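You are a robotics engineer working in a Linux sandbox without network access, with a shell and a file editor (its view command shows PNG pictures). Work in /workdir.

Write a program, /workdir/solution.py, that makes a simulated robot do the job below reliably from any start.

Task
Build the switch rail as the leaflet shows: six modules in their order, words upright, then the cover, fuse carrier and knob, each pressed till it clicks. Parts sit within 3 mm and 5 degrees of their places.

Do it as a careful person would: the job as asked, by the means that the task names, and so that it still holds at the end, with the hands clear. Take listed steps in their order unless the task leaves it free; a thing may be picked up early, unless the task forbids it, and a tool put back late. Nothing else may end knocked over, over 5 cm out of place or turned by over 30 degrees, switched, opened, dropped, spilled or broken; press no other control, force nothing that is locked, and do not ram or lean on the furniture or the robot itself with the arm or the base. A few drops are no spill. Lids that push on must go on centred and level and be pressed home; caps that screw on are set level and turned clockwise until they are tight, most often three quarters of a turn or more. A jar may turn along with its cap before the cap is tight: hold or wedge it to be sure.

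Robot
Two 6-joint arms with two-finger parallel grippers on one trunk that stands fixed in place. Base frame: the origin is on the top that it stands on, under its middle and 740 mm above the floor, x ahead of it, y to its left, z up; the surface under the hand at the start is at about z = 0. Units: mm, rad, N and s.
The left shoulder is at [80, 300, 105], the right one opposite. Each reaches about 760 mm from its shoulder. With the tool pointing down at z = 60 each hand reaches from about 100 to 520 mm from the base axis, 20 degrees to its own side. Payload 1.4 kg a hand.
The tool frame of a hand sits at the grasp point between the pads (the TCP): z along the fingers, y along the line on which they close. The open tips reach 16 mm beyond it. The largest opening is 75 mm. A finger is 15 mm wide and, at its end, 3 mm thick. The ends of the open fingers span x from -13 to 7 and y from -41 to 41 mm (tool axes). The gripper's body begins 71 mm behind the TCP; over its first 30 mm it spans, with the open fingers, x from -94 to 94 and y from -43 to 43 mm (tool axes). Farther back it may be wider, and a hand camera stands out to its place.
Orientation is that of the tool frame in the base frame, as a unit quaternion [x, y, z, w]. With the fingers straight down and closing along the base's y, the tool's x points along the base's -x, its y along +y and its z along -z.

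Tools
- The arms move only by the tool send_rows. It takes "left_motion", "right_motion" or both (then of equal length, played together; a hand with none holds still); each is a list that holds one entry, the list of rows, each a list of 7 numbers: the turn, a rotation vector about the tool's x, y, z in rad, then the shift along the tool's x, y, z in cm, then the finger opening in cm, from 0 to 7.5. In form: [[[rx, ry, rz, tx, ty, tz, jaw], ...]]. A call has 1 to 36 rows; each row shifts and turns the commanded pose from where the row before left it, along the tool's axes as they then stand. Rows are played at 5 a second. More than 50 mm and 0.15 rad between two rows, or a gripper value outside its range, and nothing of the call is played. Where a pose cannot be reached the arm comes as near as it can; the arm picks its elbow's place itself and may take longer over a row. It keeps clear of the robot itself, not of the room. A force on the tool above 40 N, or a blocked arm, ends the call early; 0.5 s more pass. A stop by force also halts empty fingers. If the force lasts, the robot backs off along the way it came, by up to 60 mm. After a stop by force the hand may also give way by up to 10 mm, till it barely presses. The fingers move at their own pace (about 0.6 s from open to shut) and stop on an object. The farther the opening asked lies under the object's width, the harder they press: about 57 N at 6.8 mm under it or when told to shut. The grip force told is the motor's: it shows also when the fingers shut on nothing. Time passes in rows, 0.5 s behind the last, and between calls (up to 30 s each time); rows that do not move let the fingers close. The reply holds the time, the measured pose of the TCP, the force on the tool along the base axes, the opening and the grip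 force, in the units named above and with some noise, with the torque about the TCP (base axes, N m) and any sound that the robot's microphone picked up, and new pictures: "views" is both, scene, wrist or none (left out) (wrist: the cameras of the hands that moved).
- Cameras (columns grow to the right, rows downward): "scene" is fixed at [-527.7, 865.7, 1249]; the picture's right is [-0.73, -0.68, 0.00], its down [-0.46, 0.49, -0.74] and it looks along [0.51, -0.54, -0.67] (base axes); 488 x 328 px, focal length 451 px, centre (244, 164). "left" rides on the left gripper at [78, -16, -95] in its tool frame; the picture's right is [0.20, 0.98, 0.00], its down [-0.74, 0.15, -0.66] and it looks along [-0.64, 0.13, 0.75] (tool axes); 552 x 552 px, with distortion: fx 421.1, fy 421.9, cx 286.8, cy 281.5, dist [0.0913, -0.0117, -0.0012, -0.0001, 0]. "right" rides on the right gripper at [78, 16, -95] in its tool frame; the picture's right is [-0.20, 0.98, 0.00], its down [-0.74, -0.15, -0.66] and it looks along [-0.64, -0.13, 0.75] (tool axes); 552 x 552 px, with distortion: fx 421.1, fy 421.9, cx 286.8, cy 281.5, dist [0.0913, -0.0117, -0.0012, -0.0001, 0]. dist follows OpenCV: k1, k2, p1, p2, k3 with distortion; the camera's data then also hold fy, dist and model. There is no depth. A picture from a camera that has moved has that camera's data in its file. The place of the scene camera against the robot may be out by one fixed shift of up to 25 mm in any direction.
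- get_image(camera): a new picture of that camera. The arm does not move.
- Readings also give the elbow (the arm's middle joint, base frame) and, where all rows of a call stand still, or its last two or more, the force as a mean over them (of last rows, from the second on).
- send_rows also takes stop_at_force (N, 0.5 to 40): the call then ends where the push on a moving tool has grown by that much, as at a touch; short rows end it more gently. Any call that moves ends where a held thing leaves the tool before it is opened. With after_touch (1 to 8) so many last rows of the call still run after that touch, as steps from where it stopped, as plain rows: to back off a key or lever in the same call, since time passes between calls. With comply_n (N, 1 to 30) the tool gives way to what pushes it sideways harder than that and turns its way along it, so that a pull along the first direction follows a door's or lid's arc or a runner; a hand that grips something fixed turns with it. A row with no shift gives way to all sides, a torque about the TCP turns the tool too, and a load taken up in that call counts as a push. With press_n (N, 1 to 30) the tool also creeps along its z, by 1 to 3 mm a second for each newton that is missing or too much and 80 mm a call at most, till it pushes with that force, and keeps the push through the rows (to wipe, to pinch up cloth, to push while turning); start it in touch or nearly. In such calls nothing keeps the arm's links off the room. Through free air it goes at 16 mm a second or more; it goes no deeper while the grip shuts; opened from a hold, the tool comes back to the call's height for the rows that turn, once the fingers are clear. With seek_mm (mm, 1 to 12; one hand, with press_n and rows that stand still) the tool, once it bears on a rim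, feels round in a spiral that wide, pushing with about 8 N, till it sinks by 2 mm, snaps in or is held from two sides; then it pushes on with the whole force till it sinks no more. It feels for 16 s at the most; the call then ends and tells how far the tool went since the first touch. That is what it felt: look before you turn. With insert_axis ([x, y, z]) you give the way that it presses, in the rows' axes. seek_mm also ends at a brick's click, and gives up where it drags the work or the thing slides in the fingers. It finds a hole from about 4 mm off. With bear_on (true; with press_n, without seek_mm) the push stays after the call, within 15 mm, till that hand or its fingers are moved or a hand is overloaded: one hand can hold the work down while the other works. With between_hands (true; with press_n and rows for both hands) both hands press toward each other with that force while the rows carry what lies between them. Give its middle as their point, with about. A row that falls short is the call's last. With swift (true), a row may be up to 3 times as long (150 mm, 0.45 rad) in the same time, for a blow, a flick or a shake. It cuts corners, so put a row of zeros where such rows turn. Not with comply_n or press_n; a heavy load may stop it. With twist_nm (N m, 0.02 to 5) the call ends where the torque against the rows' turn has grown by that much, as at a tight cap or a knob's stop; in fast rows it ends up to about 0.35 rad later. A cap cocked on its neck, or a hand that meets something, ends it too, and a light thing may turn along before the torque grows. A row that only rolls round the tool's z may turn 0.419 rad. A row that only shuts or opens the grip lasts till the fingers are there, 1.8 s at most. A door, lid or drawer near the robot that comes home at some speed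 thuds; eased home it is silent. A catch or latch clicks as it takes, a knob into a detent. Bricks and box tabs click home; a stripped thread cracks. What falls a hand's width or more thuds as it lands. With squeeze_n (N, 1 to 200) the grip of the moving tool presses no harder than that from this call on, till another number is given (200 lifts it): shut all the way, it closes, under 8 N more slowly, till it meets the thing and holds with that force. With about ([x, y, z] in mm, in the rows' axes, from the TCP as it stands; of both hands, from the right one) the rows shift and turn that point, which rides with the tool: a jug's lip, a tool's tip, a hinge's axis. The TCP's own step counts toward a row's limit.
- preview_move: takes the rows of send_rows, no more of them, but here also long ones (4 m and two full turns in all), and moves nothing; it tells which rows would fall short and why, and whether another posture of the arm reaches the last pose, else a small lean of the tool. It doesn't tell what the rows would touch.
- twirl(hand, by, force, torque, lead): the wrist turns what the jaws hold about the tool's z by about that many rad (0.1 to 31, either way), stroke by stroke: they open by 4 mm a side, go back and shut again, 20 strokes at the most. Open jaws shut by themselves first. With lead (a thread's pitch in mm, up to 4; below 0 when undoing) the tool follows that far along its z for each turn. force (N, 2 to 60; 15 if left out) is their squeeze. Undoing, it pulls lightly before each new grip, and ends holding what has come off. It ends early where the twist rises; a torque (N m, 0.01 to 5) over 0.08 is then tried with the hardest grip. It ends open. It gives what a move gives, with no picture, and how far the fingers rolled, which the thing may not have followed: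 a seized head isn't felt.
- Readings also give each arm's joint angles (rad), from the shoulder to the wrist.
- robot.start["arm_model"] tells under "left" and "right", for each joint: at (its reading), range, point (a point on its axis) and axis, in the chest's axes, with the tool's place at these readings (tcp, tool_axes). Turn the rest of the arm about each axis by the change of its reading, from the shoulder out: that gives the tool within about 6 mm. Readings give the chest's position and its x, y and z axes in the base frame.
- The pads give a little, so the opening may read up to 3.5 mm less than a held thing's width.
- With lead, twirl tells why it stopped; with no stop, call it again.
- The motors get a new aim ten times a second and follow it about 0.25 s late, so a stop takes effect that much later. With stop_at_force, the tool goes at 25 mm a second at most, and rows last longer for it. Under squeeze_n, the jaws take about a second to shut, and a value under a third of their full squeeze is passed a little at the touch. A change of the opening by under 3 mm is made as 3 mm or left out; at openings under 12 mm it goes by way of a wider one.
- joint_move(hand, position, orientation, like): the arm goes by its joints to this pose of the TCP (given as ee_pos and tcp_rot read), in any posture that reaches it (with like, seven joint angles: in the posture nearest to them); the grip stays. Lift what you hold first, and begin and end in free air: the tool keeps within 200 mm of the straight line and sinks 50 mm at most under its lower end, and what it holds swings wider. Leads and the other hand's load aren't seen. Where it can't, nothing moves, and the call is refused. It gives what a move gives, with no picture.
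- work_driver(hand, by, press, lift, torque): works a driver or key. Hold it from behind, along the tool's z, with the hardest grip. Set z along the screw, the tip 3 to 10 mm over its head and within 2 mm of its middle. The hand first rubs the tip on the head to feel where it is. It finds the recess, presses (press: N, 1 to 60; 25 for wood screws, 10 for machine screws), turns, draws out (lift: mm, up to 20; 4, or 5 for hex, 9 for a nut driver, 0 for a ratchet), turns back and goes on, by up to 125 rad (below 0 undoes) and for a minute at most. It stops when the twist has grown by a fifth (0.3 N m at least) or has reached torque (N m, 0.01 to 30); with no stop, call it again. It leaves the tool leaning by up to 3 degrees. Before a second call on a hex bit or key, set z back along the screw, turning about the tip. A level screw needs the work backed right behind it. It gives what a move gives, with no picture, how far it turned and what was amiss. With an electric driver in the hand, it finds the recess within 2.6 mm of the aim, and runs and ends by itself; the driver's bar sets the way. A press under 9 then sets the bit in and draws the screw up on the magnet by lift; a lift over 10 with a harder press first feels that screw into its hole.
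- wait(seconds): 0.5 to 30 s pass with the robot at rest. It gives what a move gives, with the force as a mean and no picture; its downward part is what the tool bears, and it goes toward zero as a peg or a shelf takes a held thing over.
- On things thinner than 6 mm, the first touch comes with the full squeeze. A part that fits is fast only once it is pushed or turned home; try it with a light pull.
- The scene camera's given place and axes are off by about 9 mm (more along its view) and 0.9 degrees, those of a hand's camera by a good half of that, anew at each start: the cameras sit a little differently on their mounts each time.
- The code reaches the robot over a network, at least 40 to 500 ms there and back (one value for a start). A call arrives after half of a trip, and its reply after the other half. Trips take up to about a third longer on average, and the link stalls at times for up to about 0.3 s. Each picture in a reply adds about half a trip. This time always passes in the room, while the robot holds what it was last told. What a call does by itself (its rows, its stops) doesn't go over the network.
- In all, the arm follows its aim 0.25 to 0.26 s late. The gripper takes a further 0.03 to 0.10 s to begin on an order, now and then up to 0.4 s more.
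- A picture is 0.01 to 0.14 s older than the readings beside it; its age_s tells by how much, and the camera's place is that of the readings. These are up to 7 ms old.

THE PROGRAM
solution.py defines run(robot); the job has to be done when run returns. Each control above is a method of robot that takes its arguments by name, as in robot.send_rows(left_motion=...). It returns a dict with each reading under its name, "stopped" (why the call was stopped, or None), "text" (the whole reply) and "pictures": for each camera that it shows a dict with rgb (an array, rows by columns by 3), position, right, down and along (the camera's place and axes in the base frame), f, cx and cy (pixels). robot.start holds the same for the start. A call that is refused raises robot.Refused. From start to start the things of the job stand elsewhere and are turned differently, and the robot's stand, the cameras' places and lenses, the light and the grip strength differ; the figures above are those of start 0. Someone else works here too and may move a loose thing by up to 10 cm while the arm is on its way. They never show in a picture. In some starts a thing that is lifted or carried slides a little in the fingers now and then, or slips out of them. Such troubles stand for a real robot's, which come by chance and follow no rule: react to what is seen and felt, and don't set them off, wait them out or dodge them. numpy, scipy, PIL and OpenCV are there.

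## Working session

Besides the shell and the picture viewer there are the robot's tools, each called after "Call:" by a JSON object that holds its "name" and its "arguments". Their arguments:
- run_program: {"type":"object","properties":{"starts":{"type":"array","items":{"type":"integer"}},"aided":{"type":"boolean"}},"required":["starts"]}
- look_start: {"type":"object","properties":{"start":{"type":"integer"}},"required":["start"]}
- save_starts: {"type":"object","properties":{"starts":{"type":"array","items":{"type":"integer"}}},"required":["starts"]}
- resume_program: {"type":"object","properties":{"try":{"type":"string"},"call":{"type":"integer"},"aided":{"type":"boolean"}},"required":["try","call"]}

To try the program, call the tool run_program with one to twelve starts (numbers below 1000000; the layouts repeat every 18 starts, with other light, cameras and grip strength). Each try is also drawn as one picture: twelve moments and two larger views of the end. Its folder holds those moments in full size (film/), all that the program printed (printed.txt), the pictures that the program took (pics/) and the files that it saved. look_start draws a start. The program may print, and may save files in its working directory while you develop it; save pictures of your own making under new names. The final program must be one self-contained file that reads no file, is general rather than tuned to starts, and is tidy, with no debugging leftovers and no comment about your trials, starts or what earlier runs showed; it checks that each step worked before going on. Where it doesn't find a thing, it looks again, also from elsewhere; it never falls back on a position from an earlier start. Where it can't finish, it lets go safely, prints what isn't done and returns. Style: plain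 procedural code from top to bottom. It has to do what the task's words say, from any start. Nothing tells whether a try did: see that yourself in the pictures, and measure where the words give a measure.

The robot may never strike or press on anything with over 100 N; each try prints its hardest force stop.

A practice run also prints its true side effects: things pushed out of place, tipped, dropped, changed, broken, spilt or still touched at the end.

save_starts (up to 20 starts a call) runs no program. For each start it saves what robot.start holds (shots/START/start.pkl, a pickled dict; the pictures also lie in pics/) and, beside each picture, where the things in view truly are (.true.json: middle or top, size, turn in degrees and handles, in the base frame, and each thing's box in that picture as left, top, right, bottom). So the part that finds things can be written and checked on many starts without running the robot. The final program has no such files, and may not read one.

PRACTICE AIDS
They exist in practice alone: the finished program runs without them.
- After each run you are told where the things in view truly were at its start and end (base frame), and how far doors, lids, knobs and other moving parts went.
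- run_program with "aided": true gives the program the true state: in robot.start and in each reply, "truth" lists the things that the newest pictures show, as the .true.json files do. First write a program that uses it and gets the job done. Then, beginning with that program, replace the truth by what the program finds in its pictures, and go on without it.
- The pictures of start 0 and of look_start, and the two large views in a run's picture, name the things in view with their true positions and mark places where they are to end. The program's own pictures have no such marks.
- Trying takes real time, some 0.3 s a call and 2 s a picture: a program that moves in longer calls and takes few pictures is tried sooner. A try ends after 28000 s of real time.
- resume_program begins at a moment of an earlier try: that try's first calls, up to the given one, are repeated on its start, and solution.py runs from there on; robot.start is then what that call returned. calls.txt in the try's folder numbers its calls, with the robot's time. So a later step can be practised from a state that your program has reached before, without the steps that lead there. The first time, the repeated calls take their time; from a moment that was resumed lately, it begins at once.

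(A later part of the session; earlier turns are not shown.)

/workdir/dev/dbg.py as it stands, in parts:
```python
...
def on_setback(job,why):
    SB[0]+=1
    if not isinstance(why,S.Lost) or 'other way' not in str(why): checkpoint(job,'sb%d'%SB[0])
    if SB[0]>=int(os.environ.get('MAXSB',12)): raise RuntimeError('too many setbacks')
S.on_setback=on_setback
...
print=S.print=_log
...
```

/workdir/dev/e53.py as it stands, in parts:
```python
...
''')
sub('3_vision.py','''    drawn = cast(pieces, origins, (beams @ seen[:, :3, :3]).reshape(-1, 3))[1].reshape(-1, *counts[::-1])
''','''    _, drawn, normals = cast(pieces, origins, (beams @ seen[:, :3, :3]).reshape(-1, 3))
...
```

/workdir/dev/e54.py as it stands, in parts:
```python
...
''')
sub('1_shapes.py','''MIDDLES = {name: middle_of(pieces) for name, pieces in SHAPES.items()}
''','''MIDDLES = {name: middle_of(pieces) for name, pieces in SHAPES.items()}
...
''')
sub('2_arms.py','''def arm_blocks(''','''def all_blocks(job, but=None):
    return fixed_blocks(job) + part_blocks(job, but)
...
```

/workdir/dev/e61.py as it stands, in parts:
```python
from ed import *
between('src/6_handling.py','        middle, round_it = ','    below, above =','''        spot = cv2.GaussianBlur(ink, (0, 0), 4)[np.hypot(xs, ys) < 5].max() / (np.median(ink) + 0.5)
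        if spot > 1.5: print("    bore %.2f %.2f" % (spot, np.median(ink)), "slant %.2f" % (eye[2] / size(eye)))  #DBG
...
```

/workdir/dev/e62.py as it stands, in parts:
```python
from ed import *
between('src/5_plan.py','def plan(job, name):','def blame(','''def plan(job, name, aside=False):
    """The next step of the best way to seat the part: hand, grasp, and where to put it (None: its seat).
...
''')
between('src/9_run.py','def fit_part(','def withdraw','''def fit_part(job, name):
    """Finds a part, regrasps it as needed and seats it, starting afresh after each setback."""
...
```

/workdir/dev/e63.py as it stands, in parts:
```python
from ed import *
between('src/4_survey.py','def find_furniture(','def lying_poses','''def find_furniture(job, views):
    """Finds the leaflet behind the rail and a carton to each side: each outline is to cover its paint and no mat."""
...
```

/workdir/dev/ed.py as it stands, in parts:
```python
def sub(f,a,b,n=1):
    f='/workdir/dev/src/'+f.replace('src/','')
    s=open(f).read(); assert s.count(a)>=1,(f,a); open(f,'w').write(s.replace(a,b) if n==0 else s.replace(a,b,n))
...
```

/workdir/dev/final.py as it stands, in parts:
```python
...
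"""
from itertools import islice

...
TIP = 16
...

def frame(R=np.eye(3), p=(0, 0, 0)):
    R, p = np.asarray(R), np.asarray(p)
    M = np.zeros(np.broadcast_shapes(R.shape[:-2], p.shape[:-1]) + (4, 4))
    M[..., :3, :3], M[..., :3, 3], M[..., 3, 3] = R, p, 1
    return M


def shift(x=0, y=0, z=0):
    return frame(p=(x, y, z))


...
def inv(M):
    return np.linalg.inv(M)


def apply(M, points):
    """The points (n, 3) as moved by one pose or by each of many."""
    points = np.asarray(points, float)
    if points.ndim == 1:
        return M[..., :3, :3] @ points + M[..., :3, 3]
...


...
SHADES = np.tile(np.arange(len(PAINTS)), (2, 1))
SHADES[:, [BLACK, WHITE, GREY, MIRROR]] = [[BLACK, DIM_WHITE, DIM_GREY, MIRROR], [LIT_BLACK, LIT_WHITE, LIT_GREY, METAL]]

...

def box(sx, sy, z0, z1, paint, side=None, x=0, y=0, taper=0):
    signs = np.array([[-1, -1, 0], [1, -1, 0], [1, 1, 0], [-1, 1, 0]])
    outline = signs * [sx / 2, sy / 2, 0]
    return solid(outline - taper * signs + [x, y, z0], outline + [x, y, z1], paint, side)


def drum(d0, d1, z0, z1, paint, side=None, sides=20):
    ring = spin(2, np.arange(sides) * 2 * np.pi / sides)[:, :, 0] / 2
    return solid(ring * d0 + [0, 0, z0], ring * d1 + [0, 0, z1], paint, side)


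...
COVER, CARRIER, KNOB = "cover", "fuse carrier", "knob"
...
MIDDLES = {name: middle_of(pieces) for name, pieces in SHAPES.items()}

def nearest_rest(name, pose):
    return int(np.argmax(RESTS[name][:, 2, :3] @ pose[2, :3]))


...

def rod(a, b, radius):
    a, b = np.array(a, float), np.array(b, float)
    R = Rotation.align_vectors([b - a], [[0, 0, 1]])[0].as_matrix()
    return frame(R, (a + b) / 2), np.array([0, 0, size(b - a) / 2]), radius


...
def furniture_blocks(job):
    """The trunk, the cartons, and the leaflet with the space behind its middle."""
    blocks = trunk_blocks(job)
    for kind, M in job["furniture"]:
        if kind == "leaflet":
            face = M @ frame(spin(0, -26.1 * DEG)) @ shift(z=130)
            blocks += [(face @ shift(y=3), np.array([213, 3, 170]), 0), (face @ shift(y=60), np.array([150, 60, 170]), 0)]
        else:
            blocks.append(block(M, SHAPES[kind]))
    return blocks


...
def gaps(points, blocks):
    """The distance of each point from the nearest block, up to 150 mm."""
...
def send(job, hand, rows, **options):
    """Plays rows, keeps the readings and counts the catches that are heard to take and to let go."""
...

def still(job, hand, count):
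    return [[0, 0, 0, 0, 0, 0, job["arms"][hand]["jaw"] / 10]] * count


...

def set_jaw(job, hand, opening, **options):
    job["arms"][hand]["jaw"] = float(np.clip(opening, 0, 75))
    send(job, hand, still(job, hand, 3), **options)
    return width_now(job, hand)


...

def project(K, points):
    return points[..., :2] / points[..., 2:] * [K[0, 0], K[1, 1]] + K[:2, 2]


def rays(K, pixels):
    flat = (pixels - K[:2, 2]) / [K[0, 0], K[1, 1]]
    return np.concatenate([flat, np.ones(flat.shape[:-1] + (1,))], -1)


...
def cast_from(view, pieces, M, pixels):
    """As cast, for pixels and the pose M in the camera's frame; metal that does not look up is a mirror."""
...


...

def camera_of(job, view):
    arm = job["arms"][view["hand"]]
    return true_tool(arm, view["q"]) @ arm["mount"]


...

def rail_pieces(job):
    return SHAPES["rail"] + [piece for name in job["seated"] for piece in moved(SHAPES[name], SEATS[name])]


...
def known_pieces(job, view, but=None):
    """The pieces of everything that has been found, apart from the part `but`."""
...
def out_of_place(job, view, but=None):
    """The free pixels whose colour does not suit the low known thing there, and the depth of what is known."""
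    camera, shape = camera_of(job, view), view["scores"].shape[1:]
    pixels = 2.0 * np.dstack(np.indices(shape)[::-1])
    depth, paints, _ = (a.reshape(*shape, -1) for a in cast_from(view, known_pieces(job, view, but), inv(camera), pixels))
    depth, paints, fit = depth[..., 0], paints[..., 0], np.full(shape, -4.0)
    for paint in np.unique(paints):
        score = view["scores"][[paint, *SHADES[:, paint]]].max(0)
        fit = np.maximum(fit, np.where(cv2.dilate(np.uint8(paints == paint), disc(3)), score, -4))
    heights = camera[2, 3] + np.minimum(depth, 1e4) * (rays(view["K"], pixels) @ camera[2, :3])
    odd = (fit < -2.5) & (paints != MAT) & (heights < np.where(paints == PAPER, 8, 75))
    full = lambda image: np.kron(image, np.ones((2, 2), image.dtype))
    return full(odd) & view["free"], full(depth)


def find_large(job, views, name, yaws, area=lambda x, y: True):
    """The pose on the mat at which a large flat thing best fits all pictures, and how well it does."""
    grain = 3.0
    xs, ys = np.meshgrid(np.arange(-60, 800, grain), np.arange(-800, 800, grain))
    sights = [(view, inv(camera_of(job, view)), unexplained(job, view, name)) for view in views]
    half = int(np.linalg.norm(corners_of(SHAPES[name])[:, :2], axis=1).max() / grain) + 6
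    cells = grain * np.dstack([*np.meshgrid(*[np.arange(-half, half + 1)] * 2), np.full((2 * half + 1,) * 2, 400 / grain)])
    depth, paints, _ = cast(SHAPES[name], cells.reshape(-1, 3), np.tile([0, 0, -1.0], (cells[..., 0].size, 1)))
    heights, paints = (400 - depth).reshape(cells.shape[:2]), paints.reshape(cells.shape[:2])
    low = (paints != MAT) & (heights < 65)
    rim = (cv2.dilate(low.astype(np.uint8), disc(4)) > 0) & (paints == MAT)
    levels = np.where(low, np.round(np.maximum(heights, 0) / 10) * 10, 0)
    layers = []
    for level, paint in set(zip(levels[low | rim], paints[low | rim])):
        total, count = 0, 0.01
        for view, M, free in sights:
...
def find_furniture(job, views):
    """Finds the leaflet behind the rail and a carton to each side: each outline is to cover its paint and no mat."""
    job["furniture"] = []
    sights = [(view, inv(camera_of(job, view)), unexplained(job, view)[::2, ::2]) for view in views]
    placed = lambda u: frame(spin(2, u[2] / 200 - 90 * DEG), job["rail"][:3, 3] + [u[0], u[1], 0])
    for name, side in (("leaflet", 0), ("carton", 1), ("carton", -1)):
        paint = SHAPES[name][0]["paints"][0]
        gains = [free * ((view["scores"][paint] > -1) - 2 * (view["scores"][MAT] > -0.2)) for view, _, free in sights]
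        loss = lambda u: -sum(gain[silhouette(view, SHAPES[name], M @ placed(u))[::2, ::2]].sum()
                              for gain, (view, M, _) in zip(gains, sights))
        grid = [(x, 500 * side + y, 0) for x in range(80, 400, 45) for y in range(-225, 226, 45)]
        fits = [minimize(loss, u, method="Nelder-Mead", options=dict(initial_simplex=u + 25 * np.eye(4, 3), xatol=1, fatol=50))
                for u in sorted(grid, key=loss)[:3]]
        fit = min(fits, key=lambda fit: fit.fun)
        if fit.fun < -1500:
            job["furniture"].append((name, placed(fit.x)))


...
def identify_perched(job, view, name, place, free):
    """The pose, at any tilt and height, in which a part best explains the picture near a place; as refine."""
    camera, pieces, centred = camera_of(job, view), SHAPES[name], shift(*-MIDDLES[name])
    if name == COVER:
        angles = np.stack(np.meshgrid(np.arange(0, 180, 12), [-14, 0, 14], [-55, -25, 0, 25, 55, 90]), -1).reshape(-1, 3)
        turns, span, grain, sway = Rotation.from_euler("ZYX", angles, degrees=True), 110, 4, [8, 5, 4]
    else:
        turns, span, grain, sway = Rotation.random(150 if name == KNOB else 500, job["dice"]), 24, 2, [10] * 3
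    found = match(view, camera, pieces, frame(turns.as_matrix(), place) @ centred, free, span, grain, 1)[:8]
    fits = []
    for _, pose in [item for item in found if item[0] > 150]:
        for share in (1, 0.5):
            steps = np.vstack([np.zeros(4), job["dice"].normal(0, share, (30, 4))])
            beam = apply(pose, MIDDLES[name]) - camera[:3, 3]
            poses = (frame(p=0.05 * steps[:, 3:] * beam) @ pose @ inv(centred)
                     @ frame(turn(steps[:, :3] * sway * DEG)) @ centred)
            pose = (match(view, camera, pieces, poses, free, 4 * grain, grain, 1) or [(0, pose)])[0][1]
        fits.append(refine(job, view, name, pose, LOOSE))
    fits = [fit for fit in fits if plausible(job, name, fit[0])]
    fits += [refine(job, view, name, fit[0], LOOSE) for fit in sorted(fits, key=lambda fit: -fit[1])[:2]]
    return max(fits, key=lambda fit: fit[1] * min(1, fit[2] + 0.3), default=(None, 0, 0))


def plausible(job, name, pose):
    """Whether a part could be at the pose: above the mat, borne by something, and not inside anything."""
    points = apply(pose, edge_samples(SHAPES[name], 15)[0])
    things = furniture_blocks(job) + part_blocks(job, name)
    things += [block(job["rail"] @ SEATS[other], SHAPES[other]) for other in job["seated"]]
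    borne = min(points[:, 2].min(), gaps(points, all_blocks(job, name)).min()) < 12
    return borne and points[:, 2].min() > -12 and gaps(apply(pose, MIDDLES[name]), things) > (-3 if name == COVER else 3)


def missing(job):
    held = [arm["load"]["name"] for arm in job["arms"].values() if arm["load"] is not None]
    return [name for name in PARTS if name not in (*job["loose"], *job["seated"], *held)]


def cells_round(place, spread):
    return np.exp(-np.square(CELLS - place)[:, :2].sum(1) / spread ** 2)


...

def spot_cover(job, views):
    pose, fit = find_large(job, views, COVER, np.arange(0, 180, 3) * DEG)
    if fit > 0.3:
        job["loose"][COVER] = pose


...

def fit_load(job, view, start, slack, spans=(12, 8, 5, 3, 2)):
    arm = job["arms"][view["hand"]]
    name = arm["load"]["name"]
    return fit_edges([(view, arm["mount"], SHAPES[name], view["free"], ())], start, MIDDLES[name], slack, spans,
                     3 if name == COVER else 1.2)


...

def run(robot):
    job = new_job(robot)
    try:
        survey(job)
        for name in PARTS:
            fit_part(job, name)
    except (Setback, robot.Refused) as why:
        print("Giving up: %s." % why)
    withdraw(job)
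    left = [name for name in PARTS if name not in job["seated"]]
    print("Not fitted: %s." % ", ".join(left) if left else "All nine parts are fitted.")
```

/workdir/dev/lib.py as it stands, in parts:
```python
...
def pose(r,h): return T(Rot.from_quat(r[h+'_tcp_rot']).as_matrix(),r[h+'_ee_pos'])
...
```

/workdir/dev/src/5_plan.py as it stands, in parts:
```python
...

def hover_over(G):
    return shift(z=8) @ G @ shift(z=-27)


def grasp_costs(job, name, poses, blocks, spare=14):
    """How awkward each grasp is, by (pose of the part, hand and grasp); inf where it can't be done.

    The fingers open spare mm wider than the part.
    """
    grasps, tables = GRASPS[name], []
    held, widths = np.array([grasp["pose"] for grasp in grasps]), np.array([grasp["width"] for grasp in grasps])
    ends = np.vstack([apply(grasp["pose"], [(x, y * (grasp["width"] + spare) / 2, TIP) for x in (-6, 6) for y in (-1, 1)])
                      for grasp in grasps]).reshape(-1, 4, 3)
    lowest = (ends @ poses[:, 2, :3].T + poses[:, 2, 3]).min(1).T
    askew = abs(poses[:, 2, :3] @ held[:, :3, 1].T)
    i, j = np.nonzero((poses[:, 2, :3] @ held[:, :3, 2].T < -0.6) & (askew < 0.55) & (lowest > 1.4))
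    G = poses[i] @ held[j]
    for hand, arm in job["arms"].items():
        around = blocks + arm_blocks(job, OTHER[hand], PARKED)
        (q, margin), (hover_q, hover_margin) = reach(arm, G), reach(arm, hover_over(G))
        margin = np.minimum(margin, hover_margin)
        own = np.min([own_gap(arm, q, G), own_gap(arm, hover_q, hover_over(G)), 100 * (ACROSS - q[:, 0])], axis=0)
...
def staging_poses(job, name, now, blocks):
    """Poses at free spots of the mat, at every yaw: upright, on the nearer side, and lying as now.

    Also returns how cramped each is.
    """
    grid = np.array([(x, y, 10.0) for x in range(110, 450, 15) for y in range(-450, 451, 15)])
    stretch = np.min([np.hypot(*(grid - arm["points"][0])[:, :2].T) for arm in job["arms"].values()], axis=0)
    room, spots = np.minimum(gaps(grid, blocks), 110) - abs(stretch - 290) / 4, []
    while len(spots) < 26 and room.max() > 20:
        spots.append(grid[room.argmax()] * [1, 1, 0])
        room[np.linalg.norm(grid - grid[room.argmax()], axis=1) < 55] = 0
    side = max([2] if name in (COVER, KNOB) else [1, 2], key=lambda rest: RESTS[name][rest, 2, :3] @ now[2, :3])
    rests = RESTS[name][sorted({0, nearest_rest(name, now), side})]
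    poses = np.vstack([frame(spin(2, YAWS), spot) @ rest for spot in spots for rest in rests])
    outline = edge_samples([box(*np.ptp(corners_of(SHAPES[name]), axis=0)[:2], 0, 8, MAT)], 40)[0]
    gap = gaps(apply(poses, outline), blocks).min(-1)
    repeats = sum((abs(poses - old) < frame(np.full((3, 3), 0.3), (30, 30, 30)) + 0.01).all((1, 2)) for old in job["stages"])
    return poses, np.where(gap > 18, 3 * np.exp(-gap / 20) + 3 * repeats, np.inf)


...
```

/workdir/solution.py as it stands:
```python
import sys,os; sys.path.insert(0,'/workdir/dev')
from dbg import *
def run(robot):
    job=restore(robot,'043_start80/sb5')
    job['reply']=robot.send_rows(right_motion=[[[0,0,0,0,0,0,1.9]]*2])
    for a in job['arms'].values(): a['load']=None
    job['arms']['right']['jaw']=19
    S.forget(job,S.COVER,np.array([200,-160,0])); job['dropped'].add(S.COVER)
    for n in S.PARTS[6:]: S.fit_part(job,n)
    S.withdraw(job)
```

```bash
cd /workdir/dev; cat > e1.py <<'E'
from ed import *
sub('1_shapes.py','''SHADES[:, [BLACK, WHITE, GREY, MIRROR]] = [[BLACK, DIM_WHITE, DIM_GREY, MIRROR], [LIT_BLACK, LIT_WHITE, LIT_GREY, METAL]]''',
'''SHADES[0, [WHITE, GREY]] = DIM_WHITE, DIM_GREY
SHADES[1, [BLACK, WHITE, GREY, MIRROR]] = LIT_BLACK, LIT_WHITE, LIT_GREY, METAL''')
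sub('1_shapes.py','''def frame(R=np.eye(3), p=(0, 0, 0)):
''','''def frame(R=np.eye(3), p=(0, 0, 0)):
    """The 4 by 4 poses with rotations R and positions p."""
''')
sub('1_shapes.py','''def box(sx, sy, z0, z1, paint, side=None, x=0, y=0, taper=0):
''','''def box(sx, sy, z0, z1, paint, side=None, x=0, y=0, taper=0):
    """An sx by sy block from height z0 to z1, its foot drawn in by taper; side is the paint of its sides."""
''')
sub('1_shapes.py','''def drum(d0, d1, z0, z1, paint, side=None, sides=20):
''','''def drum(d0, d1, z0, z1, paint, side=None, sides=20):
    """A round piece of diameter d0 at height z0 and d1 at z1."""
''')
sub('1_shapes.py','''def nearest_rest(name, pose):
''','''def nearest_rest(name, pose):
    """The number of the way of lying that is most like the pose."""
''')
sub('2_arms.py','''            blocks += [(face @ shift(y=3), np.array([213, 3, 170]), 0), (face @ shift(y=60), np.array([150, 60, 170]), 0)]
''','''            blocks += [(face @ shift(y=depth), np.array([half, depth, 170]), 0) for half, depth in ((213, 3), (150, 60))]
'''.replace('(face @ shift(y=depth), np.array([half, depth, 170]), 0) for half, depth in','(face @ shift(y=y), np.array([x, y, 170]), 0) for x, y in'))
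sub('2_arms.py','''def rod(a, b, radius):
''','''def rod(a, b, radius):
    """The block that holds all points within the radius of the line from a to b."""
''')
sub('2_arms.py','''def still(job, hand, count):
''','''def still(job, hand, count):
    """Rows in which the tool does not move."""
''')
sub('2_arms.py','''def set_jaw(job, hand, opening, **options):
    job["arms"][hand]["jaw"] = float(np.clip(opening, 0, 75))
    send(job, hand, still(job, hand, 3), **options)
''','''def set_jaw(job, hand, opening):
    """Opens or shuts the fingers; returns the opening that they come to."""
    job["arms"][hand]["jaw"] = float(np.clip(opening, 0, 75))
    send(job, hand, still(job, hand, 3))
''')
sub('3_vision.py','''def project(K, points):
''','''def project(K, points):
    """The pixels of points given in the camera's frame."""
''')
sub('3_vision.py','''def rays(K, pixels):
''','''def rays(K, pixels):
    """The lines of sight through pixels, each reaching to depth 1."""
''')
sub('3_vision.py','''def camera_of(job, view):
''','''def camera_of(job, view):
    """Where the camera really was for a picture, by the present calibration."""
''')
sub('4_survey.py','''    depth, paints, _ = (a.reshape(*shape, -1) for a in cast_from(view, known_pieces(job, view, but), inv(camera), pixels))
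    depth, paints, fit = depth[..., 0], paints[..., 0], np.full(shape, -4.0)
''','''    depth, paints, _ = cast_from(view, known_pieces(job, view, but), inv(camera), pixels)
    depth, paints, fit = depth.reshape(shape), paints.reshape(shape), np.full(shape, -4.0)
''')
sub('4_survey.py','''    cells = grain * np.dstack([*np.meshgrid(*[np.arange(-half, half + 1)] * 2), np.full((2 * half + 1,) * 2, 400 / grain)])
''','''    steps = grain * np.arange(-half, half + 1)
    cells = np.dstack(np.meshgrid(steps, steps, 400))
''')
sub('4_survey.py','''        fits = [minimize(loss, u, method="Nelder-Mead", options=dict(initial_simplex=u + 25 * np.eye(4, 3), xatol=1, fatol=50))
''','''        fits = [minimize(loss, u, method="Nelder-Mead",
                         options=dict(initial_simplex=u + 25 * np.eye(4, 3), xatol=1, fatol=50))
''')
sub('4_survey.py','''        angles = np.stack(np.meshgrid(np.arange(0, 180, 12), [-14, 0, 14], [-55, -25, 0, 25, 55, 90]), -1).reshape(-1, 3)
''','''        angles = list(product(range(0, 180, 12), [-14, 0, 14], [-55, -25, 0, 25, 55, 90]))
''')
sub('1_shapes.py','from itertools import islice','from itertools import islice, product')
sub('4_survey.py','''    return borne and points[:, 2].min() > -12 and gaps(apply(pose, MIDDLES[name]), things) > (-3 if name == COVER else 3)
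''','''    outside = gaps(apply(pose, MIDDLES[name]), things) > (-3 if name == COVER else 3)
    return borne and outside and points[:, 2].min() > -12
''')
sub('4_survey.py','''def missing(job):
''','''def missing(job):
    """The parts whose place is not known."""
''')
sub('4_survey.py','''def cells_round(place, spread):
''','''def cells_round(place, spread):
    """Weights for the cells of the mat that fall off with their distance from a place."""
''')
sub('4_survey.py','''def spot_cover(job, views):
''','''def spot_cover(job, views):
    """Notes the cover's place if the pictures show it lying flat."""
''')
sub('4_survey.py','''def rail_pieces(job):
''','''def rail_pieces(job):
    """The shape of the rail with the parts that are in it."""
''')
sub('5_plan.py','''def hover_over(G):
''','''def hover_over(G):
    """The tool's pose a little way back and up from G."""
''')
sub('5_plan.py','''    ends = np.vstack([apply(grasp["pose"], [(x, y * (grasp["width"] + spare) / 2, TIP) for x in (-6, 6) for y in (-1, 1)])
                      for grasp in grasps]).reshape(-1, 4, 3)
''','''    ends = np.array([apply(M, list(product((-6, 6), (-opening / 2, opening / 2), [TIP])))
                     for M, opening in zip(held, widths + spare)])
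''')
sub('5_plan.py','''    repeats = sum((abs(poses - old) < frame(np.full((3, 3), 0.3), (30, 30, 30)) + 0.01).all((1, 2)) for old in job["stages"])
''','''    repeats = sum((abs(poses - old) < [0.3, 0.3, 0.3, 30]).all((1, 2)) for old in job["stages"])
''')
sub('6_handling.py','''def fit_load(job, view, start, slack, spans=(12, 8, 5, 3, 2)):
''','''def fit_load(job, view, start, slack, spans=(12, 8, 5, 3, 2)):
    """Fits the edges of the held part, in the tool's frame."""
''')
sub('9_run.py','''def run(robot):
''','''def run(robot):
    """Fits the parts in the leaflet's order and tells how far it got."""
''')
E
grep -n "set_jaw(.*=" src/*.py; python3 e1.py; ./build.sh; awk 'length>120{print FILENAME":"FNR": "length}' final.py; python3 tplan.py 3 8; cat t64.py | head -30; python3 - <<'E'
import numpy as np
half=3;grain=3.
a=grain * np.dstack([*np.meshgrid(*[np.arange(-half, half + 1)] * 2), np.full((2 * half + 1,) * 2, 400 / grain)])
steps = grain * np.arange(-half, half + 1)
b=np.dstack(np.meshgrid(steps, steps, 400)); print(a.shape,b.shape,np.allclose(a,b))
E
```

```text
start 3 missing ['red oven module']
  white  r w46/60 +0>+0 (155,-60) c0.0 T5.2 | l seat c0.7
  blue f l w46/60 -0>-0 (425,251) c0.0 T8.0 | l w46/60 +37>-45 (425,270) c0.6 T4.8 | l seat c0.1
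  green  l w46/60 -8>-8 (425,251) c0.0 T8.6 | l w46/60 +37>-45 (425,270) c0.6 T5.0 | l seat c0.1
  yellow l w46/60 -0>-0 (425,251) c0.1 T8.6 | l w46/60 +37>-45 (425,270) c0.6 T5.2 | l seat c0.1
  grey d l w46/60 -44>+38 (350,315) c1.8 T6.9 | l seat c0.0
  cover  l seat c1.3
  fuse c l seat c0.6
  knob   l seat c0.4
  time 44.66826367378235
start 8 missing ['grey dimmer module']
  white  r seat c0.1
  red ov l w46/60 -0>-0 (290,206) c0.3 T9.0 | l w46/60 +37>-45 (290,225) c0.6 T5.1 | l seat c0.0
  blue f l w46/60 +7>+7 (220,193) c5.0 T14.2 | l w46/60 +37>-45 (290,225) c0.6 T6.0 | l seat c0.0
  green  r w46/60 -0>-0 (354,-281) c0.0 T7.9 | r w46/60 +37>-45 (350,-300) c0.6 T4.9 | r seat c0.0
  yellow l w46/60 -8>-8 (380,198) c0.0 T9.2 | r w46/60 -37>+45 (425,-240) c0.3 T6.9 | r seat c0.0
  cover  r w5/19 -10>-10 (425,-240) c1.0 T6.6 | r seat c0.0
  fuse c r w16/30 +23>+23 (215,210) c2.6 T8.9 | l seat c0.1
  knob   r seat c1.3
  time 52.547072410583496
from dbg import *
from builtins import print
import glob,json,sys
from tplan import fake
def survey_views(run):
    job=pickle.load(open(f'/workdir/runs/{run}/survey.pkl','rb')); views=[]
    job['loose']={}; job.setdefault('dropped',set())
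    t=float([l for l in open(f'/workdir/runs/{run}/log.txt') if ' spot ' in l][0].split()[1][1:])
    calls=[l for l in open(f'/workdir/runs/{run}/calls.txt')]
    for f in sorted(glob.glob(f'/workdir/runs/{run}/pics/*_[lr]*.json'))[10:]:
        n=int(os.path.basename(f)[:3]); hand=os.path.basename(f)[4:-5]
        if len(views)>=26: break
        p=json.load(open(f)); p['rgb']=cv2.imread(f[:-4]+'png')[...,::-1].copy()
        job['reply']={hand+'_grip_width':15}; views.append(S.make_view(job,hand,p))
    return job,views
if __name__=='__main__':
    job,views=survey_views(sys.argv[1]); S.print=print
    print(sorted(os.listdir(f'/workdir/runs/{sys.argv[1]}/pics'))[:90:2])
    T=fake(int(sys.argv[1].split('start')[1])%18); L=dict(T['furniture'])['leaflet']; print(L[:2,3],job['furniture'][0][1][:2,3])
    ims=[]
    for v in views:
        im=v['rgb'].copy(); c=S.inv(S.camera_of(job,v))
        if S.silhouette(v,S.SHAPES['leaflet'],c@L).sum()<3000: continue
        for M,col in ((L,(0,255,0)),(job['furniture'][0][1],(255,0,255))):
            m=S.silhouette(v,S.SHAPES['leaflet'],c@M).astype(np.uint8); im[(cv2.dilate(m,S.disc(2))-m)>0]=col
        im[v['scores'][S.PAPER].repeat(2,0).repeat(2,1)>-1,2]=255
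        ims.append(cv2.resize(im,None,fx=.45,fy=.45,interpolation=cv2.INTER_AREA)[::-1,::-1,::-1])
    while len(ims)%5: ims.append(ims[0]*0)
    cv2.imwrite('/workdir/dev/v/a.png',np.vstack([np.hstack(ims[i:i+5]) for i in range(0,len(ims),5)]))
(7, 7, 3) (7, 7, 3) True
```

```bash
cd /workdir; sed -i "s/os.environ.get('MAXSB',12)/os.environ.get('MAXSB',99)/" dev/dbg.py; cp dev/wrap_full.py solution.py; cat solution.py; df -h /workdir | tail -1
```

```text
import sys,os; sys.path.insert(0,'/workdir/dev')
from dbg import *
def run(robot):
    try: S.run(robot)
    finally: print('== setbacks',SB[0],'cpu %.0f wall %.0f'%(time.process_time(),time.time()-T0))
/dev/vda        252G   31G   51G  38% /
```

Call:
{"name": "run_program", "arguments": {"starts": [101,102]}}

```text
start 101: the program ran to its end; ended at 1146 s after 552 calls; force stops 0; side effects: none; picture: runs/047_start101/film.png
truly, at the start (base frame, mm): white fuse module middle [179.0, -32.0, 17.0], turned 89.0 degrees; red oven module middle [358.0, -196.0, 14.0], turned -41.0 degrees; blue fridge module middle [110.0, 54.0, 14.0], turned 147.0 degrees; green washer module middle [108.0, -156.0, 14.0], turned -30.0 degrees; yellow hood module middle [250.0, 217.0, 14.0], turned 20.0 degrees; grey dimmer module middle [401.0, 213.0, 14.0], turned -162.0 degrees; switch rail cover middle [357.0, 41.0, 4.0], turned -97.0 degrees; rail module carton middle [465.0, -490.0, 30.0], turned -88.0 degrees; rail housing carton middle [465.0, 510.0, 30.0], turned -92.0 degrees; switch rail leaflet middle [574.0, 10.0, 133.0], turned -90.0 degrees
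truly, at the end (base frame, mm): green washer module middle [250.0, -6.0, 40.0], turned -90.0 degrees; yellow hood module middle [250.0, -36.0, 40.0], turned -90.0 degrees; grey dimmer module middle [250.0, -67.0, 43.0], turned -90.0 degrees; switch rail cover middle [250.0, 10.0, 48.0], turned -90.0 degrees; dimmer knob middle [250.0, -67.0, 62.0], turned 163.0 degrees; rail module carton middle [465.0, -490.0, 30.0], turned -88.0 degrees; rail housing carton middle [465.0, 510.0, 30.0], turned -92.0 degrees
All nine parts are fitted.
== setbacks 4 cpu 219 wall 989

start 102: the program ran to its end; ended at 1157 s after 485 calls; force stops 0; side effects: none; picture: runs/047_start102/film.png
truly, at the start (base frame, mm): white fuse module middle [352.0, -262.0, 17.0], turned -13.0 degrees; red oven module middle [184.0, -153.0, 14.0], turned -15.0 degrees; blue fridge module middle [155.0, 33.0, 14.0], turned -2.0 degrees; green washer module middle [236.0, -392.0, 14.0], turned -135.0 degrees; yellow hood module middle [306.0, 230.0, 14.0], turned -107.0 degrees; grey dimmer module middle [228.0, 120.0, 14.0], turned 108.0 degrees; switch rail cover middle [382.0, -104.0, 4.0], turned 116.0 degrees; black fuse carrier middle [373.0, -362.0, 10.0], turned 8.0 degrees; dimmer knob middle [319.0, 88.0, 9.0], turned 46.0 degrees; rail housing carton middle [465.0, 410.0, 30.0], turned -92.0 degrees; switch rail leaflet middle [574.0, -97.0, 133.0], turned -90.0 degrees; rail module carton middle [465.0, -590.0, 30.0], turned -88.0 degrees
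truly, at the end (base frame, mm): red oven module middle [250.0, -44.0, 40.0], turned -90.0 degrees; blue fridge module middle [250.0, -75.0, 40.0], turned -90.0 degrees; green washer module middle [250.0, -106.0, 40.0], turned -90.0 degrees; yellow hood module middle [250.0, -137.0, 40.0], turned -90.0 degrees; grey dimmer module middle [250.0, -168.0, 43.0], turned -90.0 degrees; switch rail cover middle [250.0, -90.0, 48.0], turned -90.0 degrees; black fuse carrier middle [250.0, -12.0, 55.0], turned 91.0 degrees; dimmer knob middle [250.0, -168.0, 62.0], turned 151.0 degrees; rail housing carton middle [465.0, 410.0, 30.0], turned -92.0 degrees; rail module carton middle [465.0, -590.0, 30.0], turned -88.0 degrees
All nine parts are fitted.
== setbacks 0 cpu 200 wall 988
```

```bash
cd /workdir; grep -h "SLIP\|Trying" runs/047_start101/log.txt | cut -c1-140; python3 -c "
import cv2
im=cv2.imread('runs/047_start101/film.png'); print(im.shape)
"; ls runs/047_start101/film
```

```text
Trying again: the blue fridge module lies differently.
Trying again: the right hand did not get there (stopped in row 8 (right hand): the held thing left the tool; the commanded pose is now the m
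    SLIP green washer module at [ 322.38 -235.02  116.89] after 5.7 s
Trying again: the green washer module lies the other way round.
Trying again: the left hand did not get there (stopped in row 3 (left hand): the held thing left the tool; the commanded pose is now the mea
    SLIP grey dimmer module at [ 380.2  -114.36   77.88] after 11.8 s
(1000, 1280, 3)
00_0s.png
01_27s.png
02_56s.png
03_147s.png
04_221s.png
05_281s.png
06_353s.png
07_449s.png
08_554s.png
09_790s.png
10_978s.png
11_1146s.png
```

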